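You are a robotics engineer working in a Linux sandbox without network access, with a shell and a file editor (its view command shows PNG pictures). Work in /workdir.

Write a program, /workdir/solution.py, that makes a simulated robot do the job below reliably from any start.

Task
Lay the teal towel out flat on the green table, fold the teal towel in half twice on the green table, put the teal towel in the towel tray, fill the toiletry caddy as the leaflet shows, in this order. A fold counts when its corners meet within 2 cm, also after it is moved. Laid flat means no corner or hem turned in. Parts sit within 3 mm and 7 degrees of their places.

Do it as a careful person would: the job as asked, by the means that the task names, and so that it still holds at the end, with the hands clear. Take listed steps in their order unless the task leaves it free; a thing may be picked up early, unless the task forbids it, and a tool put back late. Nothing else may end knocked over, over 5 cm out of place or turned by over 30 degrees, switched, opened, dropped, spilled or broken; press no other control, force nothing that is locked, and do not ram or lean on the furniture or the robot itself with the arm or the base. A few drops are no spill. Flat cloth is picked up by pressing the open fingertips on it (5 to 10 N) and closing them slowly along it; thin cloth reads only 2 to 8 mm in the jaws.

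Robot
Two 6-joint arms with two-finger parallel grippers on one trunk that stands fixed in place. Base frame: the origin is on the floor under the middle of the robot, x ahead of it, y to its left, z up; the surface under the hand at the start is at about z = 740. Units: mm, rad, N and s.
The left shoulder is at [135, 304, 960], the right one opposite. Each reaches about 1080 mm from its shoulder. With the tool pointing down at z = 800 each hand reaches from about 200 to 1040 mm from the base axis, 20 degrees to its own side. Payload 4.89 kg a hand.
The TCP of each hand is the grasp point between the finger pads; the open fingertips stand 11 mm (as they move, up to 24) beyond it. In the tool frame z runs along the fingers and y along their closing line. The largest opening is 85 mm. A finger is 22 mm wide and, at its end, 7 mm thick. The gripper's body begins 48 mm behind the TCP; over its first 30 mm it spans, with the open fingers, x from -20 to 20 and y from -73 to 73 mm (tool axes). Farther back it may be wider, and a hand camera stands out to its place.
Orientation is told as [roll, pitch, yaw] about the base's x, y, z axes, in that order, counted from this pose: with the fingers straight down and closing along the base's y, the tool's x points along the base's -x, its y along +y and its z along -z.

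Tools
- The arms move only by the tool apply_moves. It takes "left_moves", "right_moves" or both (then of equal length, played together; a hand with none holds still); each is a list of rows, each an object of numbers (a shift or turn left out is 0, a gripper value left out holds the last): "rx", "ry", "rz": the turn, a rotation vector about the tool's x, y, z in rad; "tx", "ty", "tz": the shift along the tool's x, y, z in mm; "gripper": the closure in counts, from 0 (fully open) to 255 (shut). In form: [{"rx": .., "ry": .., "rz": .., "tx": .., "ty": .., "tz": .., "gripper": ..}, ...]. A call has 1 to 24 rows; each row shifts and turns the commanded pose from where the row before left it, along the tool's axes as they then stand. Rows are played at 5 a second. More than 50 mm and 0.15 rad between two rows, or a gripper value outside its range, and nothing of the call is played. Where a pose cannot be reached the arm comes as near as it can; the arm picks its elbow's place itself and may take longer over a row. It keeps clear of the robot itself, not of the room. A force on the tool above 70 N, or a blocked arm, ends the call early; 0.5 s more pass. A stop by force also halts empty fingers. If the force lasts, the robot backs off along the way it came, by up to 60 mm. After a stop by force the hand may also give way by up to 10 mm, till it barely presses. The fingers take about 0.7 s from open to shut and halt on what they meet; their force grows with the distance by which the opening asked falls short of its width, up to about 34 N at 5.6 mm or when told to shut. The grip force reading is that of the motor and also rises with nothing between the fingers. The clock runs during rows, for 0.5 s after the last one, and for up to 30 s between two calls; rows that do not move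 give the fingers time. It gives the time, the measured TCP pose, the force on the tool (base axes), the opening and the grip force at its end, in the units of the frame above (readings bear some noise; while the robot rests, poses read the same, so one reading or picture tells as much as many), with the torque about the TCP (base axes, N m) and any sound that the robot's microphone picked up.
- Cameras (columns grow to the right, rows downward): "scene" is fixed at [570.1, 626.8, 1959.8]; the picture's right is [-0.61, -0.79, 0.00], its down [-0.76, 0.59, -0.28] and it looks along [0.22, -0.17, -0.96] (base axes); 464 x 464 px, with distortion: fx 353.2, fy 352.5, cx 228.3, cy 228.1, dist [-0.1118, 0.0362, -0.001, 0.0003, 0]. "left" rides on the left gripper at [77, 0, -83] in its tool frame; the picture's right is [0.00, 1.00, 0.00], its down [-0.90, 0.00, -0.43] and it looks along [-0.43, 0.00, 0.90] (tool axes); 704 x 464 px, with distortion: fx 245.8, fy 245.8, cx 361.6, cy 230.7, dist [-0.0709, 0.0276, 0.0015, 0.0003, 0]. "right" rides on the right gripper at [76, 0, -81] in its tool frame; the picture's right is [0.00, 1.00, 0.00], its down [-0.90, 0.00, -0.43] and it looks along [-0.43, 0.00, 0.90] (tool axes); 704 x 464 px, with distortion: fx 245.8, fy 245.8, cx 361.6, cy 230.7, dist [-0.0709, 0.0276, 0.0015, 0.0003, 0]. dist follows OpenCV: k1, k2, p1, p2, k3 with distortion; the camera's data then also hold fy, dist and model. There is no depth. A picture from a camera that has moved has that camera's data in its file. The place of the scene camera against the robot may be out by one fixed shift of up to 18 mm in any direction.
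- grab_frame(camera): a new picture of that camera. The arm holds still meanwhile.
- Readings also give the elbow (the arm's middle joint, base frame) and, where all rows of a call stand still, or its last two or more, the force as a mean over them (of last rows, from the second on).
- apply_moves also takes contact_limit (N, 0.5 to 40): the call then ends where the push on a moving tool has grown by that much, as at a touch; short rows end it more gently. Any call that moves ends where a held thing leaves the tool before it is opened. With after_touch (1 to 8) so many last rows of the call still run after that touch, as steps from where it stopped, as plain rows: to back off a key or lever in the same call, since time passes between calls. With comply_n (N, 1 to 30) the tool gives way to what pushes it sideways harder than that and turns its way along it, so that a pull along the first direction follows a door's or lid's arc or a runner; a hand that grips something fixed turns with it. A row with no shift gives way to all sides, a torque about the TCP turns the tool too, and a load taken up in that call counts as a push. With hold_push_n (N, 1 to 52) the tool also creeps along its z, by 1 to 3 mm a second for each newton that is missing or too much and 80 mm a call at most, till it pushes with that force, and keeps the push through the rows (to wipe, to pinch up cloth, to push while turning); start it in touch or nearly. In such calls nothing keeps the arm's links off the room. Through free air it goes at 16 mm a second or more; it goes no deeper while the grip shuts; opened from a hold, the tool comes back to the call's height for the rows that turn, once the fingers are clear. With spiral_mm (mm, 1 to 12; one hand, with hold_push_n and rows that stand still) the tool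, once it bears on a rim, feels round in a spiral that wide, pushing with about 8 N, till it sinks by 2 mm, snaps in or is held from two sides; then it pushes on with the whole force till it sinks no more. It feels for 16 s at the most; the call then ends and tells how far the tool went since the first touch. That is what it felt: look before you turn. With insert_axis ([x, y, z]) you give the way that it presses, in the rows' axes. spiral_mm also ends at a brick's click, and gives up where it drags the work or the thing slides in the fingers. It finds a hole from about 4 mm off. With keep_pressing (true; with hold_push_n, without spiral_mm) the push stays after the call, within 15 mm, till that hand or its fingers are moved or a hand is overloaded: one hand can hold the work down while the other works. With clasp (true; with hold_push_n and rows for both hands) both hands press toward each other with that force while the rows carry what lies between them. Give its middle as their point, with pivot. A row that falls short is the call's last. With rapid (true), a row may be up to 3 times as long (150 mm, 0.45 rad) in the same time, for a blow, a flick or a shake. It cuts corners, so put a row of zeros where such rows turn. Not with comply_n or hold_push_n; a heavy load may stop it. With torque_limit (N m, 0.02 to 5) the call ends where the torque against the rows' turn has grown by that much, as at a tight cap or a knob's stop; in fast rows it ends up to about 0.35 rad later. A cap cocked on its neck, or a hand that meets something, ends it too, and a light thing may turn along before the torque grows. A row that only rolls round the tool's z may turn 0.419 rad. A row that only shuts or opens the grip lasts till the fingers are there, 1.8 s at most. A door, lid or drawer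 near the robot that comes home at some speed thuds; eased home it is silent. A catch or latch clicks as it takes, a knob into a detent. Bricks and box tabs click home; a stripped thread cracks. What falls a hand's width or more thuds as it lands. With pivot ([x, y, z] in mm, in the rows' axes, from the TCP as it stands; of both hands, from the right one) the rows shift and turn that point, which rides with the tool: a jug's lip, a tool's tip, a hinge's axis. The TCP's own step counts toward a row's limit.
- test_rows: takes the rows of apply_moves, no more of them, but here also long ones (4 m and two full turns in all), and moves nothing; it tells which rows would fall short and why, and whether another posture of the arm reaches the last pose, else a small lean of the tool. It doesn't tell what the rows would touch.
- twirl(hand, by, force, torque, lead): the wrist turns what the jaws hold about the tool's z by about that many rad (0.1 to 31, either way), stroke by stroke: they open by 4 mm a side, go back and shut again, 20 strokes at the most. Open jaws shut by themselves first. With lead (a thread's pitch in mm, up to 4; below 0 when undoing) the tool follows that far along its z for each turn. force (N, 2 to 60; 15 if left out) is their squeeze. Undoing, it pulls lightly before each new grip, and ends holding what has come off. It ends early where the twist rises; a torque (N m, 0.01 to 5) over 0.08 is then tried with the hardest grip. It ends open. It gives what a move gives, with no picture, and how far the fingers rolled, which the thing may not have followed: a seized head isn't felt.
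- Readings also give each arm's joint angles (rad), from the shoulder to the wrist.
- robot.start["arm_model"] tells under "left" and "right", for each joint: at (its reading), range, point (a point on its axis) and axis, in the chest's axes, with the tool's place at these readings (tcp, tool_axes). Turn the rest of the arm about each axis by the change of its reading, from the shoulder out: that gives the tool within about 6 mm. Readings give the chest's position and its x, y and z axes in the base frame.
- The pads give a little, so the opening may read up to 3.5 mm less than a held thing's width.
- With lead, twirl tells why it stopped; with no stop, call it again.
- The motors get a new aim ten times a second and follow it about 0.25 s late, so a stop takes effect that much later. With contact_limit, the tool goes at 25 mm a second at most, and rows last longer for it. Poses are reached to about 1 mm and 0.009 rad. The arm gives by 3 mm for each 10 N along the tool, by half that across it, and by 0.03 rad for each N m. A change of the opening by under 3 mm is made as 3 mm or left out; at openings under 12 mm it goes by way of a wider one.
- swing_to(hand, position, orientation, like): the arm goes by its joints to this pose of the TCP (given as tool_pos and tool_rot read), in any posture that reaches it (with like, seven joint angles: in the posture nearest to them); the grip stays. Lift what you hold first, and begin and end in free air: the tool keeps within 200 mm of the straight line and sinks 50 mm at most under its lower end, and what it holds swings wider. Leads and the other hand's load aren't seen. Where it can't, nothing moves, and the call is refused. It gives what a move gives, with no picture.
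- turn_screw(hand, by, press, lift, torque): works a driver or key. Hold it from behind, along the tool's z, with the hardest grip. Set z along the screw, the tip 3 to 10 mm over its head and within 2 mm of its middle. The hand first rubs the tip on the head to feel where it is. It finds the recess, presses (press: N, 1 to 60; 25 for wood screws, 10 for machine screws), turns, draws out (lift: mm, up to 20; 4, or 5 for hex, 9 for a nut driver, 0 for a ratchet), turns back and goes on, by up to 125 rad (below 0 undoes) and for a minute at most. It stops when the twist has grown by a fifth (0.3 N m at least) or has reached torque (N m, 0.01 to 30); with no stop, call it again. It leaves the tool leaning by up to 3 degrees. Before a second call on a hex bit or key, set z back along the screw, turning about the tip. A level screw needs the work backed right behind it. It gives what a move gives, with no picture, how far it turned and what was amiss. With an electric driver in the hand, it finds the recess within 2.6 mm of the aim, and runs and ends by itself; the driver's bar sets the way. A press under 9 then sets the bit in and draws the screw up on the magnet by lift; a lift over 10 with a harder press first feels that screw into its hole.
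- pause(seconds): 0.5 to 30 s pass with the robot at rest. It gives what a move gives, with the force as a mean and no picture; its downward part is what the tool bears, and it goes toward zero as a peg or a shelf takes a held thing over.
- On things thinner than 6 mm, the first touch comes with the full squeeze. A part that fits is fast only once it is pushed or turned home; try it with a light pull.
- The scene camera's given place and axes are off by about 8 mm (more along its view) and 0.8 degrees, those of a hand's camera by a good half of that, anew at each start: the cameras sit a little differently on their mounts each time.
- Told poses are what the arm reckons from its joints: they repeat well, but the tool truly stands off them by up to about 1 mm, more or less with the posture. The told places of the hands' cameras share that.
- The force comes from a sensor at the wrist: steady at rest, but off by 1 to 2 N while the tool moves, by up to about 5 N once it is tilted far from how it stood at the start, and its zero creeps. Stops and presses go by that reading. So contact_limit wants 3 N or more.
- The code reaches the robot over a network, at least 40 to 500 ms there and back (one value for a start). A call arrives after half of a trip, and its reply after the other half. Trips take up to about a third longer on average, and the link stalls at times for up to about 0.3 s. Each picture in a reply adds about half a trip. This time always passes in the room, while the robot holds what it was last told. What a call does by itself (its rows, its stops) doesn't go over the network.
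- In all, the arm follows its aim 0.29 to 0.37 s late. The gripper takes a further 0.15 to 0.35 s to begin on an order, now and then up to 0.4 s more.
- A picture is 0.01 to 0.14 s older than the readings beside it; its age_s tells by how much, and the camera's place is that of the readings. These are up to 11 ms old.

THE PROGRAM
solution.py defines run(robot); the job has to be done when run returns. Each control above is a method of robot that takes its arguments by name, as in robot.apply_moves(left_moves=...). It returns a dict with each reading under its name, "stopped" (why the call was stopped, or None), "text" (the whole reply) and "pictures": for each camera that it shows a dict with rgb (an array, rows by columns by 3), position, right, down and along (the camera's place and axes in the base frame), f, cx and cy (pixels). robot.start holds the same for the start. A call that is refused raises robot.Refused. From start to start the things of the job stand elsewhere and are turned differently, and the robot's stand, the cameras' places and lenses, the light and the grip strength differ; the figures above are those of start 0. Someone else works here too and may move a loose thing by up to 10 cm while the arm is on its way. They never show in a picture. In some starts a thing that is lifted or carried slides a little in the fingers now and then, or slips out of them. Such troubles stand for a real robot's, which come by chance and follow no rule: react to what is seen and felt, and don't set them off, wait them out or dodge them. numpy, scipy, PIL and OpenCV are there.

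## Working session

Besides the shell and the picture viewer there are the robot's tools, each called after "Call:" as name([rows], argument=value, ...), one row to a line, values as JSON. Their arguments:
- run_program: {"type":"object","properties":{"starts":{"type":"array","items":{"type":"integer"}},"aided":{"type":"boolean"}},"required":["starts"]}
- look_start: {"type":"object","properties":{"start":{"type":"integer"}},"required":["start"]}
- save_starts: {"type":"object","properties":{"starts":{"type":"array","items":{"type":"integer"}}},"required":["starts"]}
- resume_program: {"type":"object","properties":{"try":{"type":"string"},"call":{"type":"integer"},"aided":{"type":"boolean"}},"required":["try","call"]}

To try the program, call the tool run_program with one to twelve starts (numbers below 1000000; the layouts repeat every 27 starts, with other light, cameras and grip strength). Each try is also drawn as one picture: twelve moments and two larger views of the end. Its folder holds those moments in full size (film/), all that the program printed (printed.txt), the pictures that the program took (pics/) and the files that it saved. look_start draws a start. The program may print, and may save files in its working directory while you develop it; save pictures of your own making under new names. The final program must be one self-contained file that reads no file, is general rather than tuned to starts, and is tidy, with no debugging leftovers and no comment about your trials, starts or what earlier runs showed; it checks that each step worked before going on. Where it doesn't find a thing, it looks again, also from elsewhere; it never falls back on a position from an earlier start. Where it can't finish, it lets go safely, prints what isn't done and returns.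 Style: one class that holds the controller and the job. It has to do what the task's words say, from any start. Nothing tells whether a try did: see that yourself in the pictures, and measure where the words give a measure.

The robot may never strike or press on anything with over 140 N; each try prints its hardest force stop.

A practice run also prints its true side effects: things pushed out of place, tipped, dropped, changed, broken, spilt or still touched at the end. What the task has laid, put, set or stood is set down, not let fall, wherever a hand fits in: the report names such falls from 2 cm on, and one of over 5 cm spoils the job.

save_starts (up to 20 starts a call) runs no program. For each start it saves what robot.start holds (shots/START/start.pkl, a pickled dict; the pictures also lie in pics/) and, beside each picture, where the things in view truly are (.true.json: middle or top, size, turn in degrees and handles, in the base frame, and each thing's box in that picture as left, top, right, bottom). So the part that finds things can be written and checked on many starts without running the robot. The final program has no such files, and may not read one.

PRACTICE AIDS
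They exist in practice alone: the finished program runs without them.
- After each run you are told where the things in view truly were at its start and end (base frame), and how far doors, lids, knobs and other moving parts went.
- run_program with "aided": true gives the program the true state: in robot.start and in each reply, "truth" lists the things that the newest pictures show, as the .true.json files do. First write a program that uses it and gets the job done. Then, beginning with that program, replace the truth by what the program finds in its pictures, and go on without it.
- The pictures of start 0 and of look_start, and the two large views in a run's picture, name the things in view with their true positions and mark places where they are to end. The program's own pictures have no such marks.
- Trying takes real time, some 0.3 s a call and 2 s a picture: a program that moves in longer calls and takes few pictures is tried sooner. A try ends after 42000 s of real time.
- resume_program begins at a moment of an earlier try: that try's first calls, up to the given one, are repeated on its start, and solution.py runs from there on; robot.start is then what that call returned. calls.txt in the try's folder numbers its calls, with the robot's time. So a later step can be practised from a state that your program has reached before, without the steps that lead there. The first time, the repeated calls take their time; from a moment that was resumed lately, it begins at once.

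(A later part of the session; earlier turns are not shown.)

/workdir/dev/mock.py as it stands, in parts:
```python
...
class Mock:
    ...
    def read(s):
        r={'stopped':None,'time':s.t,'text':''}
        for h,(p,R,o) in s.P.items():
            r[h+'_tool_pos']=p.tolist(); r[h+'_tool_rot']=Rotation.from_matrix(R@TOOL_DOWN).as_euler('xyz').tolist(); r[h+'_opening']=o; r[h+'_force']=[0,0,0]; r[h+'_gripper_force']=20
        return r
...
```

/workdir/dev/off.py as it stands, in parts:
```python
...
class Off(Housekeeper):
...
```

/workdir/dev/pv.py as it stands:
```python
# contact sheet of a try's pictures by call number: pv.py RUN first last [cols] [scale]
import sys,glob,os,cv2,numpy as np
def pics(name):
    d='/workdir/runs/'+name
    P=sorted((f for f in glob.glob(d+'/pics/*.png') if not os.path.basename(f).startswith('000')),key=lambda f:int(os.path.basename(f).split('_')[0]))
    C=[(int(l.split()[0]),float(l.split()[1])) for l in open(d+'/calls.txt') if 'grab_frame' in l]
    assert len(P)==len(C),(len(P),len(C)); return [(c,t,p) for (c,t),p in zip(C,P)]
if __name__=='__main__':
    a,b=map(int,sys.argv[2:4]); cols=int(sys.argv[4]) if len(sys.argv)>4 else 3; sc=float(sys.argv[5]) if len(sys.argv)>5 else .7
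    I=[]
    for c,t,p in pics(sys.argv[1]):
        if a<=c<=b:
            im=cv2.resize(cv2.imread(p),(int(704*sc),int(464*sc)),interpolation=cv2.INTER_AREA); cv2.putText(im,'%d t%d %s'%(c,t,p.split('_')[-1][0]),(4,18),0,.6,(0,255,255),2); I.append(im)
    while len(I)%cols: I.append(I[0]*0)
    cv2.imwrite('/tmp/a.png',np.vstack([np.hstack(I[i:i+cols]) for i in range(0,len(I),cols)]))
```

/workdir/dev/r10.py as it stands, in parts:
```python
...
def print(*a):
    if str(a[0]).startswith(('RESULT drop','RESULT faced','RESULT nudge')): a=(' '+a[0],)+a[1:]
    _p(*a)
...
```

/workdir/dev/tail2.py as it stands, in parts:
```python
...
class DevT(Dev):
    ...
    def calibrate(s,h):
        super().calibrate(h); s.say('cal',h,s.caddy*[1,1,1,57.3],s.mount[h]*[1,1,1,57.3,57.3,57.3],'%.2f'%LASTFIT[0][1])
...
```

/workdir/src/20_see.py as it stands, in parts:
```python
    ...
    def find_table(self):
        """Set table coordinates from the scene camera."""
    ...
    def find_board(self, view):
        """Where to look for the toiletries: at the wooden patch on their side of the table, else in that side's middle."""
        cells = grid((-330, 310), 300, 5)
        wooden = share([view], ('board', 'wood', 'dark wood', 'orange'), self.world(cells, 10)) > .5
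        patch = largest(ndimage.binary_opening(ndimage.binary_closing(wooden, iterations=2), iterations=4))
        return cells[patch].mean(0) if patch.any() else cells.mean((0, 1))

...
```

Call:
run_program(starts=[162,163,164,166,168,169,171,172,174,177,180,184], aided=true)

```text
start 162: the program crashed; ended at 30 s after 17 calls; force stops 0; side effects: none; picture: runs/053_start162/film.png
truly, at the start (base frame, mm): teal towel middle [816.0, 455.0, 764.0], its own corners [[929.0, 456.0, 743.0], [792.0, 402.0, 742.0], [774.0, 332.0, 749.0], [836.0, 606.0, 746.0]], 26% lying open; green table top [958.0, 315.0, 740.0], turned -135.0 degrees; towel tray inside top [1087.0, 709.0, 746.0], turned -140.0 degrees; toiletry caddy middle [656.0, 150.0, 759.0], turned -135.0 degrees; shampoo bottle middle [634.0, 284.0, 787.0], turned -135.0 degrees; conditioner bottle middle [497.0, 162.0, 787.0], turned -158.0 degrees; shower gel bottle middle [578.0, 228.0, 787.0], turned -135.0 degrees; body lotion bottle middle [460.0, 209.0, 787.0], turned -175.0 degrees; soap dish middle [585.0, 333.0, 759.0], turned -135.0 degrees; lavender soap middle [535.0, 383.0, 758.0], turned -135.0 degrees; cotton bud pot middle [533.0, 260.0, 774.0], turned -112.0 degrees; pot lid middle [456.0, 320.0, 757.0], turned -138.0 degrees; lip balm tin middle [400.0, 268.0, 760.0], turned -82.0 degrees; toiletries board middle [580.0, 226.0, 744.0], turned -135.0 degrees
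truly, at the end (base frame, mm): teal towel middle [816.0, 455.0, 764.0], its own corners [[929.0, 456.0, 743.0], [792.0, 402.0, 742.0], [774.0, 332.0, 749.0], [836.0, 606.0, 746.0]], 26% lying open; green table top [958.0, 315.0, 740.0], turned -135.0 degrees; towel tray inside top [1087.0, 709.0, 746.0], turned -140.0 degrees; toiletry caddy middle [656.0, 150.0, 759.0], turned -135.0 degrees; shampoo bottle middle [634.0, 284.0, 787.0], turned -135.0 degrees; conditioner bottle middle [497.0, 162.0, 787.0], turned -158.0 degrees; shower gel bottle middle [578.0, 228.0, 787.0], turned -135.0 degrees; body lotion bottle middle [460.0, 209.0, 787.0], turned -175.0 degrees; soap dish middle [585.0, 333.0, 759.0], turned -135.0 degrees; lavender soap middle [535.0, 383.0, 758.0], turned -135.0 degrees; cotton bud pot middle [533.0, 260.0, 774.0], turned -112.0 degrees; pot lid middle [456.0, 320.0, 757.0], turned -138.0 degrees; lip balm tin middle [400.0, 268.0, 760.0], turned -82.0 degrees; toiletries board middle [580.0, 226.0, 744.0], turned -135.0 degrees
Traceback (most recent call last):
  File "solution.py", line 1821, in run
    k.board = k.find_board(k.find_table()); k.calibrate('left'); k.find_edge(); k.see_towel(*WHOLE_LANE); k.park('right'); k.survey()
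                                                                 ~~~~~~~~~~~^^
  File "solution.py", line 621, in find_edge
    views = self.overview(np.array(centre), 330)
  File "solution.py", line 615, in overview
    views.append(self.look_at(target, span, turn))
                 ~~~~~~~~~~~~^^^^^^^^^^^^^^^^^^^^
  File "solution.py", line 515, in look_at
    return self.look(hand)
           ~~~~~~~~~^^^^^^
  File "solution.py", line 471, in look
    view['hidden'] = self.gripper_mask(camera, view, load)
                     ~~~~~~~~~~~~~~~~~^^^^^^^^^^^^^^^^^^^^
  File "solution.py", line 506, in gripper_mask
    cv2.fillConvexPoly(mask, cv2.convexHull(pixels[pixels[:, 0] > -5e3].astype(np.int32)), 1)
    ~~~~~~~~~~~~~~~~~~^^^^^^^^^^^^^^^^^^^^^^^^^^^^^^^^^^^^^^^^^^^^^^^^^^^^^^^^^^^^^^^^^^^^^^^
cv2.error: OpenCV(4.12.0) /io/opencv/modules/imgproc/src/drawing.cpp:2404: error: (-215:Assertion failed) points.checkVector(2, CV_32S) >= 0 in function 'fillConvexPoly'

start 163: the program ran to its end; ended at 1124 s after 575 calls; force stops 0; side effects: none; picture: runs/053_start163/film.png
truly, at the start (base frame, mm): teal towel middle [851.0, 278.0, 765.0], its own corners [[964.0, 280.0, 743.0], [827.0, 225.0, 742.0], [810.0, 155.0, 750.0], [864.0, 405.0, 777.0]], 26% lying open; green table top [993.0, 138.0, 740.0], turned -135.0 degrees; towel tray inside top [1042.0, 469.0, 746.0], turned -111.0 degrees; toiletry caddy middle [656.0, -51.0, 759.0], turned -135.0 degrees; shampoo bottle middle [670.0, 107.0, 787.0], turned -135.0 degrees; conditioner bottle middle [558.0, -5.0, 787.0], turned -135.0 degrees; shower gel bottle middle [600.0, 66.0, 787.0], turned 122.0 degrees; body lotion bottle middle [506.0, 14.0, 787.0], turned 58.0 degrees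; soap dish middle [620.0, 156.0, 759.0], turned -135.0 degrees; lavender soap middle [571.0, 206.0, 758.0], turned -135.0 degrees; cotton bud pot middle [554.0, 105.0, 774.0], turned 158.0 degrees; pot lid middle [515.0, 150.0, 757.0], turned -135.0 degrees; lip balm tin middle [453.0, 126.0, 760.0], turned 142.0 degrees; toiletries board middle [615.0, 49.0, 744.0], turned -135.0 degrees
truly, at the end (base frame, mm): teal towel middle [851.0, 278.0, 765.0], its own corners [[964.0, 280.0, 743.0], [827.0, 225.0, 742.0], [810.0, 155.0, 750.0], [864.0, 405.0, 777.0]], 26% lying open; green table top [993.0, 138.0, 740.0], turned -135.0 degrees; towel tray inside top [1042.0, 469.0, 746.0], turned -111.0 degrees; toiletry caddy middle [656.0, -51.0, 759.0], turned -134.0 degrees; shampoo bottle middle [731.0, -25.0, 797.0], turned -136.0 degrees; conditioner bottle middle [697.0, -59.0, 797.0], turned -137.0 degrees; shower gel bottle middle [664.0, -93.0, 797.0], turned -135.0 degrees; body lotion bottle middle [630.0, -128.0, 797.0], turned -136.0 degrees; soap dish middle [679.0, 10.0, 769.0], turned -134.0 degrees; lavender soap middle [679.0, 10.0, 781.0], turned -132.0 degrees; cotton bud pot middle [627.0, -43.0, 784.0], turned 158.0 degrees; pot lid middle [627.0, -43.0, 810.0], turned -135.0 degrees; lip balm tin middle [587.0, -84.0, 770.0], turned 156.0 degrees
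FAILED soap the soap was not found #556 [-339.  293.] [772.0, 791.0] 0
RESULT misplaced [] t1117
RESULT off 1.5 yaw 3 tilt 0

start 164: the program ran to its end; ended at 1212 s after 672 calls; force stops 0; side effects: none; picture: runs/053_start164/film.png
truly, at the start (base frame, mm): teal towel middle [887.0, 243.0, 764.0], its own corners [[1000.0, 244.0, 743.0], [863.0, 190.0, 742.0], [845.0, 120.0, 749.0], [907.0, 394.0, 746.0]], 26% lying open; green table top [1029.0, 103.0, 740.0], turned -135.0 degrees; towel tray inside top [1074.0, 487.0, 746.0], turned -141.0 degrees; toiletry caddy middle [668.0, -135.0, 759.0], turned 63.0 degrees; shampoo bottle middle [705.0, 72.0, 787.0], turned -135.0 degrees; conditioner bottle middle [749.0, 25.0, 787.0], turned -22.0 degrees; shower gel bottle middle [649.0, 16.0, 787.0], turned -135.0 degrees; body lotion bottle middle [561.0, 10.0, 787.0], turned 180.0 degrees; soap dish middle [655.0, 121.0, 759.0], turned -135.0 degrees; lavender soap middle [606.0, 171.0, 758.0], turned -135.0 degrees; cotton bud pot middle [600.0, 65.0, 774.0], turned -135.0 degrees; pot lid middle [537.0, 123.0, 757.0], turned -161.0 degrees; lip balm tin middle [470.0, 59.0, 760.0], turned 90.0 degrees; toiletries board middle [651.0, 14.0, 744.0], turned -135.0 degrees
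truly, at the end (base frame, mm): teal towel middle [887.0, 243.0, 764.0], its own corners [[1000.0, 244.0, 743.0], [863.0, 190.0, 742.0], [845.0, 120.0, 749.0], [907.0, 394.0, 746.0]], 26% lying open; green table top [1029.0, 103.0, 740.0], turned -135.0 degrees; towel tray inside top [1074.0, 487.0, 746.0], turned -141.0 degrees; toiletry caddy middle [669.0, -134.0, 759.0], turned 63.0 degrees; shampoo bottle middle [606.0, -182.0, 797.0], turned 63.0 degrees; conditioner bottle middle [628.0, -139.0, 797.0], turned 61.0 degrees; shower gel bottle middle [649.0, -98.0, 797.0], turned 59.0 degrees; body lotion bottle middle [671.0, -54.0, 797.0], turned 62.0 degrees; soap dish middle [667.0, -200.0, 769.0], turned -117.0 degrees; lavender soap middle [668.0, -200.0, 781.0], turned -118.0 degrees; cotton bud pot middle [700.0, -135.0, 784.0], turned -148.0 degrees; pot lid middle [700.0, -134.0, 810.0], turned -179.0 degrees; lip balm tin middle [727.0, -83.0, 770.0], turned 92.0 degrees
RESULT soap dish took 6
RESULT soap took 4
RESULT misplaced [] t1205
RESULT off 2.2 yaw 4 tilt 0

start 166: the program ran to its end; ended at 1283 s after 649 calls; force stops 0; side effects: none; picture: runs/053_start166/film.png
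truly, at the start (base frame, mm): teal towel middle [816.0, 455.0, 764.0], its own corners [[929.0, 456.0, 743.0], [792.0, 402.0, 742.0], [774.0, 332.0, 749.0], [836.0, 606.0, 746.0]], 26% lying open; green table top [958.0, 315.0, 740.0], turned -135.0 degrees; towel tray inside top [1087.0, 659.0, 746.0], turned -109.0 degrees; toiletry caddy middle [656.0, 150.0, 759.0], turned -135.0 degrees; shampoo bottle middle [634.0, 284.0, 787.0], turned -135.0 degrees; conditioner bottle middle [517.0, 190.0, 787.0], turned 6.0 degrees; shower gel bottle middle [572.0, 245.0, 787.0], turned 152.0 degrees; body lotion bottle middle [473.0, 221.0, 787.0], turned -135.0 degrees; soap dish middle [585.0, 333.0, 759.0], turned -135.0 degrees; lavender soap middle [535.0, 383.0, 758.0], turned -135.0 degrees; cotton bud pot middle [529.0, 277.0, 774.0], turned -135.0 degrees; pot lid middle [473.0, 320.0, 757.0], turned -89.0 degrees; lip balm tin middle [397.0, 259.0, 760.0], turned 82.0 degrees; toiletries board middle [580.0, 226.0, 744.0], turned -135.0 degrees
truly, at the end (base frame, mm): teal towel middle [816.0, 455.0, 764.0], its own corners [[929.0, 456.0, 743.0], [792.0, 402.0, 742.0], [774.0, 332.0, 749.0], [836.0, 606.0, 746.0]], 26% lying open; green table top [958.0, 315.0, 740.0], turned -135.0 degrees; towel tray inside top [1087.0, 659.0, 746.0], turned -109.0 degrees; toiletry caddy middle [654.0, 152.0, 759.0], turned -135.0 degrees; shampoo bottle middle [730.0, 178.0, 797.0], turned -138.0 degrees; conditioner bottle middle [696.0, 144.0, 797.0], turned -133.0 degrees; shower gel bottle middle [661.0, 110.0, 797.0], turned -136.0 degrees; body lotion bottle middle [628.0, 76.0, 797.0], turned -134.0 degrees; soap dish middle [678.0, 213.0, 769.0], turned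 -136.0 degrees; lavender soap middle [678.0, 214.0, 781.0], turned -134.0 degrees; cotton bud pot middle [625.0, 162.0, 784.0], turned -138.0 degrees; pot lid middle [614.0, 170.0, 817.0], turned -85.0 degrees; lip balm tin middle [584.0, 121.0, 770.0], turned 76.0 degrees
RESULT shampoo took 4
FAILED pot lid the pot lid was not found #561 [-340.  280.] [809.0, 826.0] 0
FAILED soap the soap was not found #629 [-264.  294.] [772.0, 791.0] 0
RESULT misplaced [] t1276
RESULT off 14.1 yaw 3 tilt 0

start 168: the program ran to its end; ended at 1813 s after 757 calls; force stops 0; side effects: gs gel on the floor; picture: runs/053_start168/film.png
truly, at the start (base frame, mm): teal towel middle [887.0, 243.0, 764.0], its own corners [[1000.0, 244.0, 743.0], [863.0, 190.0, 742.0], [845.0, 120.0, 749.0], [907.0, 394.0, 746.0]], 26% lying open; green table top [1029.0, 103.0, 740.0], turned -135.0 degrees; towel tray inside top [1107.0, 447.0, 746.0], turned -144.0 degrees; toiletry caddy middle [727.0, -62.0, 759.0], turned -135.0 degrees; shampoo bottle middle [694.0, 84.0, 787.0], turned -37.0 degrees; conditioner bottle middle [625.0, -30.0, 787.0], turned 155.0 degrees; shower gel bottle middle [649.0, 16.0, 787.0], turned -135.0 degrees; body lotion bottle middle [537.0, 1.0, 787.0], turned -6.0 degrees; soap dish middle [655.0, 121.0, 759.0], turned -135.0 degrees; lavender soap middle [606.0, 171.0, 758.0], turned -135.0 degrees; cotton bud pot middle [600.0, 65.0, 774.0], turned -135.0 degrees; pot lid middle [550.0, 115.0, 757.0], turned -135.0 degrees; lip balm tin middle [482.0, 37.0, 760.0], turned -28.0 degrees; toiletries board middle [651.0, 14.0, 744.0], turned -135.0 degrees
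truly, at the end (base frame, mm): teal towel middle [887.0, 243.0, 764.0], its own corners [[1000.0, 244.0, 743.0], [863.0, 190.0, 742.0], [864.0, 123.0, 743.0], [907.0, 394.0, 746.0]], 27% lying open; green table top [1029.0, 103.0, 740.0], turned -135.0 degrees; towel tray inside top [1107.0, 447.0, 746.0], turned -144.0 degrees; toiletry caddy middle [728.0, -62.0, 759.0], turned -135.0 degrees; shampoo bottle middle [804.0, -37.0, 797.0], turned -134.0 degrees; conditioner bottle middle [776.0, -60.0, 799.0], turned -135.0 degrees; shower gel bottle middle [1100.0, -705.0, 15.0], turned -174.0 degrees; body lotion bottle middle [685.0, -307.0, 755.0], turned 61.0 degrees; soap dish middle [751.0, -1.0, 769.0], turned -135.0 degrees; lavender soap middle [752.0, 0.0, 781.0], turned -135.0 degrees; cotton bud pot middle [700.0, -53.0, 784.0], turned -135.0 degrees; pot lid middle [699.0, -53.0, 810.0], turned -136.0 degrees; lip balm tin middle [657.0, -93.0, 770.0], turned -46.0 degrees
RESULT shampoo took 4
FAILED shower gel the shower gel was not found #269 [-519. 1044.] [-1.0, 31.0] 90
FAILED body lotion attempts #446 [-530.  469.] [738.0, 772.0] 90
FAILED soap the soap was not found #738 [-265.  299.] [772.0, 791.0] 0
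RESULT misplaced ['conditioner'] t1804
RESULT off 703.0 yaw 164 tilt 90

start 169: the program ran to its end; ended at 1184 s after 610 calls; force stops 0; side effects: none; picture: runs/053_start169/film.png
truly, at the start (base frame, mm): teal towel middle [816.0, 455.0, 764.0], its own corners [[929.0, 456.0, 743.0], [792.0, 402.0, 742.0], [774.0, 332.0, 749.0], [836.0, 606.0, 746.0]], 26% lying open; green table top [958.0, 315.0, 740.0], turned -135.0 degrees; towel tray inside top [1061.0, 731.0, 746.0], turned -135.0 degrees; toiletry caddy middle [651.0, 149.0, 759.0], turned -133.0 degrees; shampoo bottle middle [625.0, 282.0, 787.0], turned -133.0 degrees; conditioner bottle middle [494.0, 172.0, 787.0], turned -76.0 degrees; shower gel bottle middle [563.0, 243.0, 787.0], turned -153.0 degrees; body lotion bottle middle [466.0, 215.0, 787.0], turned -133.0 degrees; soap dish middle [574.0, 330.0, 759.0], turned -133.0 degrees; lavender soap middle [523.0, 378.0, 758.0], turned -133.0 degrees; cotton bud pot middle [520.0, 272.0, 774.0], turned -133.0 degrees; pot lid middle [455.0, 313.0, 757.0], turned -53.0 degrees; lip balm tin middle [415.0, 263.0, 760.0], turned -133.0 degrees; toiletries board middle [572.0, 223.0, 744.0], turned -133.0 degrees
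truly, at the end (base frame, mm): teal towel middle [816.0, 455.0, 764.0], its own corners [[929.0, 456.0, 743.0], [792.0, 402.0, 742.0], [774.0, 332.0, 749.0], [836.0, 606.0, 746.0]], 26% lying open; green table top [958.0, 315.0, 740.0], turned -135.0 degrees; towel tray inside top [1061.0, 731.0, 746.0], turned -135.0 degrees; toiletry caddy middle [651.0, 149.0, 759.0], turned -133.0 degrees; shampoo bottle middle [727.0, 178.0, 797.0], turned -135.0 degrees; conditioner bottle middle [693.0, 143.0, 797.0], turned -133.0 degrees; shower gel bottle middle [660.0, 107.0, 797.0], turned -136.0 degrees; body lotion bottle middle [628.0, 73.0, 797.0], turned -134.0 degrees; soap dish middle [673.0, 212.0, 769.0], turned -133.0 degrees; lavender soap middle [667.0, 217.0, 785.0], turned -134.0 degrees; cotton bud pot middle [622.0, 158.0, 784.0], turned -131.0 degrees; pot lid middle [622.0, 157.0, 810.0], turned -57.0 degrees; lip balm tin middle [583.0, 115.0, 770.0], turned -174.0 degrees
FAILED soap the soap was not found #591 [-283.  286.] [771.0, 800.0] 20
RESULT misplaced [] t1176
RESULT off 7.7 yaw 3 tilt 20

start 171: the program ran to its end; ended at 1092 s after 580 calls; force stops 0; side effects: none; picture: runs/053_start171/film.png
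truly, at the start (base frame, mm): teal towel middle [851.0, 349.0, 764.0], its own corners [[964.0, 350.0, 743.0], [827.0, 296.0, 742.0], [810.0, 226.0, 749.0], [872.0, 500.0, 746.0]], 26% lying open; green table top [993.0, 209.0, 740.0], turned -135.0 degrees; towel tray inside top [1063.0, 575.0, 746.0], turned -137.0 degrees; toiletry caddy middle [670.0, -3.0, 759.0], turned 135.0 degrees; shampoo bottle middle [670.0, 178.0, 787.0], turned -135.0 degrees; conditioner bottle middle [430.0, 167.0, 787.0], turned -70.0 degrees; shower gel bottle middle [614.0, 122.0, 787.0], turned -135.0 degrees; body lotion bottle middle [518.0, 103.0, 787.0], turned -35.0 degrees; soap dish middle [620.0, 227.0, 759.0], turned -135.0 degrees; lavender soap middle [571.0, 277.0, 758.0], turned -135.0 degrees; cotton bud pot middle [564.0, 171.0, 774.0], turned -135.0 degrees; pot lid middle [506.0, 235.0, 757.0], turned 156.0 degrees; lip balm tin middle [465.0, 124.0, 760.0], turned 33.0 degrees; toiletries board middle [615.0, 120.0, 744.0], turned -135.0 degrees
truly, at the end (base frame, mm): teal towel middle [851.0, 349.0, 764.0], its own corners [[964.0, 350.0, 743.0], [827.0, 296.0, 742.0], [810.0, 226.0, 749.0], [872.0, 500.0, 746.0]], 26% lying open; green table top [993.0, 209.0, 740.0], turned -135.0 degrees; towel tray inside top [1063.0, 575.0, 746.0], turned -137.0 degrees; toiletry caddy middle [672.0, -3.0, 759.0], turned 135.0 degrees; shampoo bottle middle [698.0, -78.0, 797.0], turned 135.0 degrees; conditioner bottle middle [664.0, -45.0, 797.0], turned 134.0 degrees; shower gel bottle middle [629.0, -11.0, 797.0], turned 134.0 degrees; body lotion bottle middle [596.0, 23.0, 797.0], turned 139.0 degrees; soap dish middle [733.0, -25.0, 769.0], turned 135.0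 degrees; lavender soap middle [734.0, -24.0, 781.0], turned 136.0 degrees; cotton bud pot middle [681.0, 26.0, 784.0], turned -140.0 degrees; pot lid middle [682.0, 26.0, 810.0], turned 156.0 degrees; lip balm tin middle [640.0, 67.0, 770.0], turned 35.0 degrees
RESULT misplaced [] t1086
RESULT off 2.4 yaw 4 tilt 0

start 172: the program ran to its end; ended at 2247 s after 984 calls; force stops 0; side effects: none; picture: runs/053_start172/film.png
truly, at the start (base frame, mm): teal towel middle [887.0, 242.0, 764.0], its own corners [[1000.0, 244.0, 743.0], [863.0, 189.0, 742.0], [845.0, 120.0, 749.0], [907.0, 394.0, 746.0]], 26% lying open; green table top [1029.0, 103.0, 740.0], turned -135.0 degrees; towel tray inside top [1077.0, 473.0, 746.0], turned -145.0 degrees; toiletry caddy middle [730.0, -61.0, 759.0], turned -134.0 degrees; shampoo bottle middle [706.0, 73.0, 787.0], turned -134.0 degrees; conditioner bottle middle [598.0, -13.0, 787.0], turned 146.0 degrees; shower gel bottle middle [666.0, 35.0, 787.0], turned -106.0 degrees; body lotion bottle middle [523.0, 8.0, 787.0], turned -13.0 degrees; soap dish middle [656.0, 122.0, 759.0], turned -134.0 degrees; lavender soap middle [606.0, 170.0, 758.0], turned -134.0 degrees; cotton bud pot middle [601.0, 65.0, 774.0], turned -134.0 degrees; pot lid middle [551.0, 114.0, 757.0], turned -134.0 degrees; lip balm tin middle [496.0, 57.0, 760.0], turned -134.0 degrees; toiletries board middle [652.0, 15.0, 744.0], turned -134.0 degrees
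truly, at the end (base frame, mm): teal towel middle [887.0, 242.0, 764.0], its own corners [[1000.0, 244.0, 743.0], [863.0, 189.0, 742.0], [845.0, 120.0, 749.0], [907.0, 394.0, 746.0]], 26% lying open; green table top [1029.0, 103.0, 740.0], turned -135.0 degrees; towel tray inside top [1077.0, 473.0, 746.0], turned -145.0 degrees; toiletry caddy middle [732.0, -55.0, 759.0], turned -135.0 degrees; shampoo bottle middle [965.0, -79.0, 755.0], turned -6.0 degrees; conditioner bottle middle [774.0, -63.0, 797.0], turned -135.0 degrees; shower gel bottle middle [740.0, -96.0, 797.0], turned -134.0 degrees; body lotion bottle middle [706.0, -131.0, 797.0], turned -134.0 degrees; soap dish middle [758.0, 4.0, 774.0], turned -135.0 degrees; lavender soap middle [758.0, 7.0, 786.0], turned -135.0 degrees; cotton bud pot middle [703.0, -46.0, 784.0], turned -131.0 degrees; pot lid middle [551.0, 114.0, 757.0], turned -134.0 degrees; lip balm tin middle [653.0, -78.0, 780.0], turned -134.0 degrees
FAILED shampoo attempts #303 [-110.  504.] [739.0, 771.0] 90
FAILED lip balm tin the lip balm tin was not found #553 [-335.  285.] [769.0, 792.0] 0
FAILED soap dish the soap dish was not found #753 [-201.  295.] [759.0, 789.0] 14
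FAILED pot lid the pot lid was not found #799 [-266.   74.] [749.0, 766.0] 0
RESULT soap took 4
RESULT misplaced [] t2241
RESULT off 220.6 yaw 129 tilt 90

start 174: the program ran to its end; ended at 1699 s after 784 calls; force stops 0; side effects: gs shampoo on the floor; picture: runs/053_start174/film.png
truly, at the start (base frame, mm): teal towel middle [851.0, 278.0, 764.0], its own corners [[964.0, 280.0, 743.0], [827.0, 225.0, 742.0], [810.0, 155.0, 749.0], [872.0, 429.0, 746.0]], 26% lying open; green table top [993.0, 138.0, 740.0], turned -135.0 degrees; towel tray inside top [1104.0, 468.0, 746.0], turned -163.0 degrees; toiletry caddy middle [726.0, 9.0, 759.0], turned 48.0 degrees; shampoo bottle middle [670.0, 107.0, 787.0], turned -135.0 degrees; conditioner bottle middle [578.0, -52.0, 787.0], turned -100.0 degrees; shower gel bottle middle [614.0, 51.0, 787.0], turned -135.0 degrees; body lotion bottle middle [507.0, 21.0, 787.0], turned 30.0 degrees; soap dish middle [620.0, 156.0, 759.0], turned -135.0 degrees; lavender soap middle [571.0, 206.0, 758.0], turned -135.0 degrees; cotton bud pot middle [564.0, 101.0, 774.0], turned -135.0 degrees; pot lid middle [515.0, 150.0, 757.0], turned -135.0 degrees; lip balm tin middle [463.0, 105.0, 760.0], turned 67.0 degrees; toiletries board middle [615.0, 50.0, 744.0], turned -135.0 degrees
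truly, at the end (base frame, mm): teal towel middle [851.0, 278.0, 764.0], its own corners [[964.0, 280.0, 743.0], [827.0, 225.0, 742.0], [813.0, 154.0, 744.0], [872.0, 429.0, 746.0]], 27% lying open; green table top [993.0, 138.0, 740.0], turned -135.0 degrees; towel tray inside top [1104.0, 468.0, 746.0], turned -163.0 degrees; toiletry caddy middle [753.0, -28.0, 759.0], turned 33.0 degrees; shampoo bottle middle [286.0, 67.0, 15.0], turned 5.0 degrees; conditioner bottle middle [714.0, -11.0, 797.0], turned 33.0 degrees; shower gel bottle middle [779.0, 2.0, 786.0], turned 65.0 degrees; body lotion bottle middle [811.0, 25.0, 788.0], turned 40.0 degrees; soap dish middle [611.0, 14.0, 759.0], turned 136.0 degrees; lavender soap middle [742.0, 97.0, 755.0], turned -153.0 degrees; cotton bud pot middle [780.0, -43.0, 784.0], turned -141.0 degrees; pot lid middle [620.0, 18.0, 775.0], turned -150.0 degrees; lip balm tin middle [828.0, -10.0, 770.0], turned 55.0 degrees
RESULT cotton bud pot took 6
FAILED pot lid the pot lid was not found #716 [-368.  242.] [758.0, 791.0] 19
RESULT misplaced ['shampoo', 'conditioner', 'body lotion', 'lip balm tin', 'shower gel', 'cotton bud pot'] t1691
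RESULT off 401.5 yaw 32 tilt 164

start 177: the program ran to its end; ended at 1212 s after 598 calls; force stops 0; side effects: none; picture: runs/053_start177/film.png
truly, at the start (base frame, mm): teal towel middle [887.0, 243.0, 764.0], its own corners [[1000.0, 244.0, 743.0], [863.0, 190.0, 742.0], [845.0, 120.0, 749.0], [907.0, 394.0, 746.0]], 26% lying open; green table top [1029.0, 103.0, 740.0], turned -135.0 degrees; towel tray inside top [1115.0, 446.0, 746.0], turned -162.0 degrees; toiletry caddy middle [763.0, -48.0, 759.0], turned -145.0 degrees; shampoo bottle middle [685.0, 39.0, 787.0], turned 114.0 degrees; conditioner bottle middle [578.0, -51.0, 787.0], turned -107.0 degrees; shower gel bottle middle [625.0, -13.0, 787.0], turned 1.0 degrees; body lotion bottle middle [549.0, 31.0, 787.0], turned -157.0 degrees; soap dish middle [649.0, 116.0, 759.0], turned -137.0 degrees; lavender soap middle [582.0, 155.0, 758.0], turned 118.0 degrees; cotton bud pot middle [591.0, 62.0, 774.0], turned -137.0 degrees; pot lid middle [543.0, 113.0, 757.0], turned -137.0 degrees; lip balm tin middle [485.0, 59.0, 760.0], turned -137.0 degrees; toiletries board middle [640.0, 10.0, 744.0], turned -137.0 degrees
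truly, at the end (base frame, mm): teal towel middle [887.0, 243.0, 764.0], its own corners [[1000.0, 244.0, 743.0], [863.0, 190.0, 742.0], [845.0, 120.0, 749.0], [907.0, 394.0, 746.0]], 26% lying open; green table top [1029.0, 103.0, 740.0], turned -135.0 degrees; towel tray inside top [1115.0, 446.0, 746.0], turned -162.0 degrees; toiletry caddy middle [764.0, -47.0, 759.0], turned -145.0 degrees; shampoo bottle middle [843.0, -34.0, 797.0], turned -147.0 degrees; conditioner bottle middle [803.0, -62.0, 797.0], turned -146.0 degrees; shower gel bottle middle [764.0, -89.0, 797.0], turned -146.0 degrees; body lotion bottle middle [726.0, -117.0, 797.0], turned -145.0 degrees; soap dish middle [798.0, 10.0, 769.0], turned -145.0 degrees; lavender soap middle [797.0, 9.0, 781.0], turned 34.0 degrees; cotton bud pot middle [737.0, -32.0, 784.0], turned -130.0 degrees; pot lid middle [737.0, -33.0, 810.0], turned -102.0 degrees; lip balm tin middle [689.0, -66.0, 770.0], turned -138.0 degrees
FAILED soap the soap was not found #579 [-240.  325.] [772.0, 791.0] 0
RESULT misplaced [] t1204
RESULT off 0.9 yaw 2 tilt 0

start 180: the program ran to its end; ended at 1254 s after 617 calls; force stops 0; side effects: none; picture: runs/053_start180/film.png
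truly, at the start (base frame, mm): teal towel middle [816.0, 455.0, 764.0], its own corners [[929.0, 456.0, 743.0], [792.0, 402.0, 742.0], [774.0, 332.0, 749.0], [836.0, 606.0, 746.0]], 26% lying open; green table top [958.0, 315.0, 740.0], turned -135.0 degrees; towel tray inside top [1056.0, 618.0, 746.0], turned -154.0 degrees; toiletry caddy middle [656.0, 150.0, 759.0], turned -135.0 degrees; shampoo bottle middle [634.0, 284.0, 787.0], turned -135.0 degrees; conditioner bottle middle [523.0, 172.0, 787.0], turned -135.0 degrees; shower gel bottle middle [582.0, 241.0, 787.0], turned -173.0 degrees; body lotion bottle middle [473.0, 221.0, 787.0], turned -135.0 degrees; soap dish middle [585.0, 333.0, 759.0], turned -135.0 degrees; lavender soap middle [500.0, 371.0, 758.0], turned -156.0 degrees; cotton bud pot middle [529.0, 277.0, 774.0], turned -135.0 degrees; pot lid middle [470.0, 301.0, 757.0], turned 59.0 degrees; lip balm tin middle [407.0, 252.0, 760.0], turned -51.0 degrees; toiletries board middle [580.0, 226.0, 744.0], turned -135.0 degrees
truly, at the end (base frame, mm): teal towel middle [816.0, 455.0, 764.0], its own corners [[929.0, 456.0, 743.0], [792.0, 402.0, 742.0], [774.0, 332.0, 749.0], [836.0, 606.0, 746.0]], 26% lying open; green table top [958.0, 315.0, 740.0], turned -135.0 degrees; towel tray inside top [1056.0, 618.0, 746.0], turned -154.0 degrees; toiletry caddy middle [657.0, 150.0, 759.0], turned -135.0 degrees; shampoo bottle middle [733.0, 176.0, 797.0], turned -136.0 degrees; conditioner bottle middle [698.0, 142.0, 797.0], turned -136.0 degrees; shower gel bottle middle [664.0, 108.0, 797.0], turned -137.0 degrees; body lotion bottle middle [630.0, 75.0, 797.0], turned -136.0 degrees; soap dish middle [681.0, 211.0, 769.0],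 turned -135.0 degrees; lavender soap middle [680.0, 212.0, 781.0], turned -135.0 degrees; cotton bud pot middle [629.0, 160.0, 784.0], turned -140.0 degrees; pot lid middle [629.0, 160.0, 810.0], turned 53.0 degrees; lip balm tin middle [588.0, 119.0, 770.0], turned -57.0 degrees
FAILED pot lid the pot lid was not found #552 [-338.  298.] [802.0, 819.0] 0
RESULT misplaced ['cotton bud pot'] t1247
RESULT off 1.3 yaw 2 tilt 0

start 184: the program ran to its end; ended at 1496 s after 719 calls; force stops 0; side effects: none; picture: runs/053_start184/film.png
truly, at the start (base frame, mm): teal towel middle [816.0, 455.0, 764.0], its own corners [[929.0, 457.0, 743.0], [792.0, 402.0, 742.0], [774.0, 332.0, 749.0], [836.0, 606.0, 746.0]], 26% lying open; green table top [958.0, 315.0, 740.0], turned -135.0 degrees; towel tray inside top [1060.0, 661.0, 746.0], turned -118.0 degrees; toiletry caddy middle [714.0, 178.0, 759.0], turned 64.0 degrees; shampoo bottle middle [634.0, 284.0, 787.0], turned -135.0 degrees; conditioner bottle middle [543.0, 116.0, 787.0], turned -21.0 degrees; shower gel bottle middle [578.0, 228.0, 787.0], turned -135.0 degrees; body lotion bottle middle [491.0, 226.0, 787.0], turned -167.0 degrees; soap dish middle [585.0, 333.0, 759.0], turned -135.0 degrees; lavender soap middle [525.0, 383.0, 758.0], turned 160.0 degrees; cotton bud pot middle [529.0, 277.0, 774.0], turned -135.0 degrees; pot lid middle [479.0, 327.0, 757.0], turned -135.0 degrees; lip balm tin middle [454.0, 272.0, 760.0], turned -59.0 degrees; toiletries board middle [580.0, 226.0, 744.0], turned -135.0 degrees
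truly, at the end (base frame, mm): teal towel middle [816.0, 455.0, 764.0], its own corners [[929.0, 457.0, 743.0], [792.0, 402.0, 742.0], [774.0, 332.0, 749.0], [836.0, 606.0, 746.0]], 26% lying open; green table top [958.0, 315.0, 740.0], turned -135.0 degrees; towel tray inside top [1060.0, 661.0, 746.0], turned -118.0 degrees; toiletry caddy middle [715.0, 179.0, 759.0], turned 65.0 degrees; shampoo bottle middle [652.0, 129.0, 797.0], turned 65.0 degrees; conditioner bottle middle [673.0, 173.0, 797.0], turned 67.0 degrees; shower gel bottle middle [701.0, 226.0, 799.0], turned 63.0 degrees; body lotion bottle middle [715.0, 260.0, 797.0], turned 65.0 degrees; soap dish middle [713.0, 113.0, 769.0], turned -115.0 degrees; lavender soap middle [689.0, 128.0, 786.0], turned -70.0 degrees; cotton bud pot middle [742.0, 174.0, 786.0], turned 154.0 degrees; pot lid middle [707.0, 195.0, 790.0], turned -130.0 degrees; lip balm tin middle [770.0, 232.0, 770.0], turned -4.0 degrees
FAILED cotton bud pot the cotton bud pot was not found #516 [-251.  365.] [753.0, 817.0] 73
FAILED pot lid the pot lid was not found #637 [-260.  327.] [766.0, 814.0] 90
FAILED soap the soap was not found #700 [-320.  361.] [767.0, 806.0] 158
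RESULT misplaced ['shower gel'] t1489
RESULT off 41.1 yaw 2 tilt 180
```

```bash
cd /workdir; cat runs/053_start162/log.txt; cat runs/053_start162/calls.txt | tr '\n' ';'; grep -h ' cal ' runs/05[23]_*/log.txt | cut -c1-120; python3 dev/pv.py 053_start162 1 17 4 .55
```

```text
#15 t26 cal left [ 655.9  149.8  708.1 -135.2] [ -2.6 -25.5  35.2  -0.2  -0.3   0.2] 0.65
1 1.5 s apply_moves;2 4.6 s apply_moves;3 4.7 s grab_frame;4 8.0 s apply_moves;5 8.1 s grab_frame;6 12.1 s apply_moves;7 12.1 s grab_frame;8 16.2 s apply_moves;9 16.3 s grab_frame;10 18.4 s apply_moves;11 18.5 s grab_frame;12 23.4 s apply_moves;13 23.5 s grab_frame;14 26.2 s apply_moves;15 26.3 s grab_frame;16 29.8 s apply_moves;17 29.9 s grab_frame;#15 t26 cal left [ 655.8  150.4  768.8 -135.1] [-1.8 -1.9  0.4 -0.1 -0.2 -0.3] 0.96
#15 t30 cal left [670.1  -3.5 768.7 135.2] [-3.9 -2.6 -2.5  0.5 -0.3 -0.3] 0.95
#15 t27 cal left [ 668.2 -134.7  768.3   63.2] [0.3 1.7 0.3 0.1 0.5 0.4] 0.97
#15 t29 cal left [ 727.5  -62.2  767.7 -134.8] [-0.5 -4.8 -3.  -0.4 -0.1  0.1] 0.96
#15 t33 cal left [726.7   8.5 769.   47.7] [ 3.2  3.4  0.9  0.9 -0.1  0.5] 0.96
#15 t28 cal left [ 656.5  149.8  768.4 -135.2] [-3.3 -7.7 -7.   0.4  0.2 -0.4] 0.97
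#15 t27 cal left [ 763.4  -48.   768.6 -145.1] [ 3.5  1.6  8.   0.1 -0.2  0.3] 0.98
#15 t30 cal left [ 720.4  -70.1  768.  -137.1] [-0.  -1.   0.1  0.6 -0.1 -0. ] 0.97
#15 t25 cal left [714.5 179.9 769.8  64.3] [ -2.6   0.9 -14.4   0.5   0.2  -0. ] 0.98
#15 t25 cal left [ 655.8  150.2  768.6 -135.4] [ 1.6  4.  -0.  -0.3  0.2 -0.4] 0.93
#15 t26 cal left [ 657.   149.6  768.8 -135.2] [ 3.  -0.2  7.5 -0.5  0.5  0.5] 0.97
#15 t29 cal left [ 708.3  -74.8  768.7 -137.4] [-3.1  6.7  6.6  0.  -0.3  0.1] 0.95
#15 t26 cal left [ 655.9  149.8  708.1 -135.2] [ -2.6 -25.5  35.2  -0.2  -0.3   0.2] 0.65
#15 t28 cal left [ 655.6  -50.6  768.  -135.1] [ 0.9  3.6 -3.6 -0.4  0.2 -0.2] 0.96
#15 t27 cal left [ 667.5 -135.3  768.4   62.7] [ 0.7  0.8  1.3  0.4  0.4 -0.1] 0.96
#15 t27 cal left [ 656.3  149.8  768.6 -134.8] [ 3.3 -1.2 -4.  -0.  -0.6  0.1] 0.94
#15 t32 cal left [ 727.1  -61.5  768.3 -135. ] [ 2.2 -3.5  1.6  0.2 -0.3  0.6] 0.95
#15 t27 cal left [ 651.3  149.7  768.9 -133.2] [  2.1  -3.3 -11.4   0.3  -0.1   0.1] 0.97
#15 t27 cal left [669.5  -3.5 768.7 135.4] [  2.4   0.2 -12.   -0.    0.2   1.1] 0.95
#15 t30 cal left [ 729.8  -61.8  769.  -134.2] [ 1.6 -0.8  1.  -0.2  0.  -0.2] 0.94
#15 t29 cal left [726.2   9.4 768.4  47.7] [-1.9  1.4  6.4 -0.2 -0.1  0.2] 0.96
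#15 t30 cal left [ 763.3  -47.5  768.2 -145.1] [  2.7  -0.7 -10.7   0.1   0.   -0.1] 0.97
#15 t29 cal left [ 656.   150.1  768.2 -135.1] [-0.6 -8.4  5.8 -0.   0.4 -0.6] 0.97
#15 t26 cal left [714.6 178.9 768.9  64.6] [-1.9  0.5  5.  -0.5 -0.9 -0.2] 0.97
```

View /tmp/a.png

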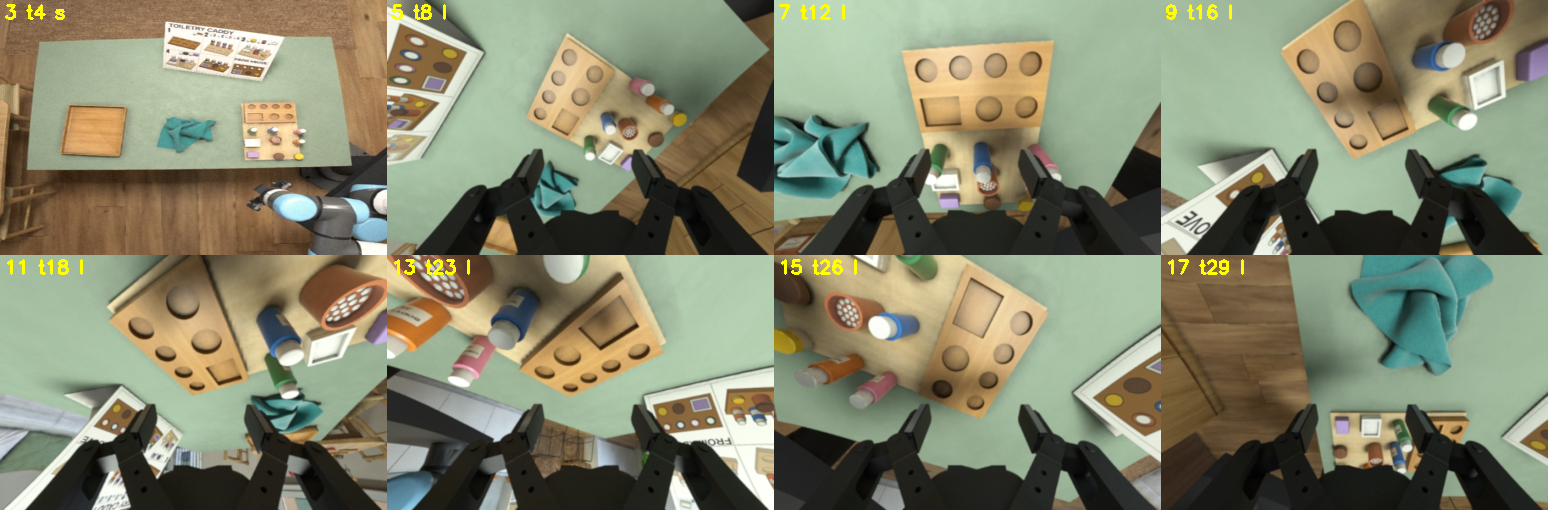

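```bash
cd /workdir; cat > /tmp/c5.py <<'E'
exec(open('/workdir/dev/off.py').read())
_f=fit_outline
def fit_outline(*a,**k):
    r=_f(*a,**k); print('   ',np.array(a[2])[:4]*[1,1,1,57.3],'->',r[0][:4]*[1,1,1,57.3],r[0][4:7],'%.2f'%r[1],end=''); return r
for name in sys.argv[1:]:
    k=Off(name); print(name,end='')
    k.board=k.find_board(k.find_table())
    try: k.calibrate('left' if 'left' in k.P[1][2] else 'right')
    except Exception as e: print(e)
    print()
E
python3 /tmp/c5.py $(cd runs; ls -d 053_* 052_*) | cut -c1-200
```

```text
052_start116    [ 656.5  152.2  769.  -135. ] -> [ 656.   152.4  770.3 -134.9] [] 0.99    [ 656.   152.4  770.3 -134.9] -> [ 655.8  150.4  768.8 -135.1] [-1.8 -1.9  0.4] 0.96
052_start117    [669.6  -2.8 769.  135. ] -> [668.5  -2.2 766.8 135.4] [] 0.95    [668.5  -2.2 766.8 135.4] -> [670.1  -3.5 768.7 135.2] [-3.9 -2.6 -2.5] 0.95
052_start137    [ 664.3 -134.9  769.    63. ] -> [ 664.7 -135.5  768.4   63. ] [] 0.95    [ 664.7 -135.5  768.4   63. ] -> [ 668.2 -134.7  768.3   63.2] [0.3 1.7 0.3] 0.97
052_start140    [ 730.   -55.6  769.  -135. ] -> [ 730.6  -55.3  767.3 -135. ] [] 0.99    [ 730.6  -55.3  767.3 -135. ] -> [ 727.5  -62.2  767.7 -134.8] [-0.5 -4.8 -3. ] 0.96
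052_start147    [726.6  -0.8 769.   48. ] -> [726.6  -0.5 766.3  47.2] [] 0.98    [726.6  -0.5 766.3  47.2] -> [726.7   8.5 769.   47.7] [3.2 3.4 0.9] 0.96
052_start148    [ 654.3  157.2  769.  -135. ] -> [ 654.6  158.4  765.  -134.8] [] 0.99    [ 654.6  158.4  765.  -134.8] -> [ 656.5  149.8  768.4 -135.2] [-3.3 -7.6 -7. ] 0.96
052_start150    [ 767.3  -53.7  769.  -144. ] -> [ 764.9  -55.1  775.1 -145.4] [] 0.97    [ 764.9  -55.1  775.1 -145.4] -> [ 763.4  -48.   768.6 -145.1] [3.5 1.6 8. ] 0.98
052_start155    [ 719.8  -72.4  769.  -138. ] -> [ 719.9  -72.2  767.2 -137.1] [] 1.00    [ 719.9  -72.2  767.2 -137.1] -> [ 720.4  -70.1  768.  -137.1] [-0.  -1.   0.1] 0.97
052_start157    [708.3 180.8 769.   66. ] -> [711.5 183.7 754.9  64.5] [] 1.00    [711.5 183.7 754.9  64.5] -> [714.5 179.9 769.8  64.3] [ -2.5   0.9 -14.4] 0.98
052_start158    [ 655.8  147.3  769.  -135. ] -> [ 656.6  148.1  767.  -134.9] [] 0.97    [ 656.6  148.1  767.  -134.9] -> [ 655.8  150.2  768.6 -135.4] [ 1.6  4.  -0. ] 0.93
052_start161    [ 658.5  149.4  769.  -135. ] -> [ 656.9  148.8  775.3 -135.5] [] 0.99    [ 656.9  148.8  775.3 -135.5] -> [ 657.   149.6  768.8 -135.2] [ 3.  -0.2  7.5] 0.97
052_start30    [ 703.8  -80.9  769.  -138. ] -> [ 703.   -82.1  771.6 -137.6] [] 0.96    [ 703.   -82.1  771.6 -137.6] -> [ 708.3  -74.8  768.7 -137.4] [-3.1  6.7  6.6] 0.95
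053_start162    [ 652.   155.1  769.  -135. ] -> [ 656.6  158.7  751.4 -135.5] [] 0.98    [ 656.6  158.7  751.4 -135.5] -> [ 655.8  149.8  709.3 -135.3] [ -2.6 -25.1  34.1] 0.65
053_start163    [ 656.7  -50.1  769.  -135. ] -> [ 656.2  -50.7  763.3 -134.8] [] 0.99    [ 656.2  -50.7  763.3 -134.8] -> [ 655.6  -50.6  768.  -135.1] [ 0.9  3.6 -3.6] 0.96
053_start164    [ 665.1 -137.2  769.    63. ] -> [ 665.1 -138.1  769.    62.9] [] 0.96    [ 665.1 -138.1  769.    62.9] -> [ 667.5 -135.3  768.4   62.7] [0.7 0.8 1.3] 0.96
053_start166    [ 663.6  149.9  769.  -135. ] -> [ 662.8  150.8  766.1 -135.2] [] 0.98    [ 662.8  150.8  766.1 -135.2] -> [ 656.3  149.8  768.6 -134.8] [ 3.3 -1.2 -4. ] 0.93
053_start168    [ 730.1  -61.9  769.  -135. ] -> [ 730.5  -61.5  770.5 -135.6] [] 0.97    [ 730.5  -61.5  770.5 -135.6] -> [ 727.1  -61.5  768.3 -135. ] [ 2.2 -3.5  1.6] 0.94
053_start169    [ 653.8  153.1  769.  -132. ] -> [ 655.2  155.4  759.4 -133.3] [] 0.98    [ 655.2  155.4  759.4 -133.3] -> [ 651.3  149.7  768.9 -133.2] [  2.1  -3.3 -11.4] 0.97
053_start171    [672.1   0.4 769.  135. ] -> [670.9   1.5 757.8 134.5] [] 0.95    [670.9   1.5 757.8 134.5] -> [669.5  -3.5 768.7 135.4] [  2.4   0.2 -12. ] 0.95
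053_start172    [ 733.1  -62.   769.  -135. ] -> [ 731.7  -61.4  771.1 -134.1] [] 0.97    [ 731.7  -61.4  771.1 -134.1] -> [ 729.8  -61.8  769.  -134.2] [ 1.6 -0.8  1. ] 0.94
053_start174    [725.    8.9 769.   48. ] -> [723.6   7.3 774.1  47.4] [] 0.96    [723.6   7.3 774.1  47.4] -> [726.2   9.4 768.4  47.7] [-1.9  1.4  6.4] 0.96
053_start177    [ 765.5  -46.7  769.  -144. ] -> [ 767.7  -44.2  758.6 -145. ] [] 0.97    [ 767.7  -44.2  758.6 -145. ] -> [ 763.3  -47.5  768.2 -145.1] [  2.7  -0.7 -10.7] 0.97
053_start180    [ 657.1  157.   769.  -135. ] -> [ 655.3  155.5  776.8 -134.5] [] 0.99    [ 655.3  155.5  776.8 -134.5] -> [ 656.   150.1  768.2 -135.1] [-0.6 -8.4  5.8] 0.97
053_start184    [718.6 178.9 769.   63. ] -> [717.4 177.8 775.1  64.4] [] 1.00    [717.4 177.8 775.1  64.4] -> [714.6 178.9 768.9  64.6] [-1.9  0.5  5. ] 0.98
```

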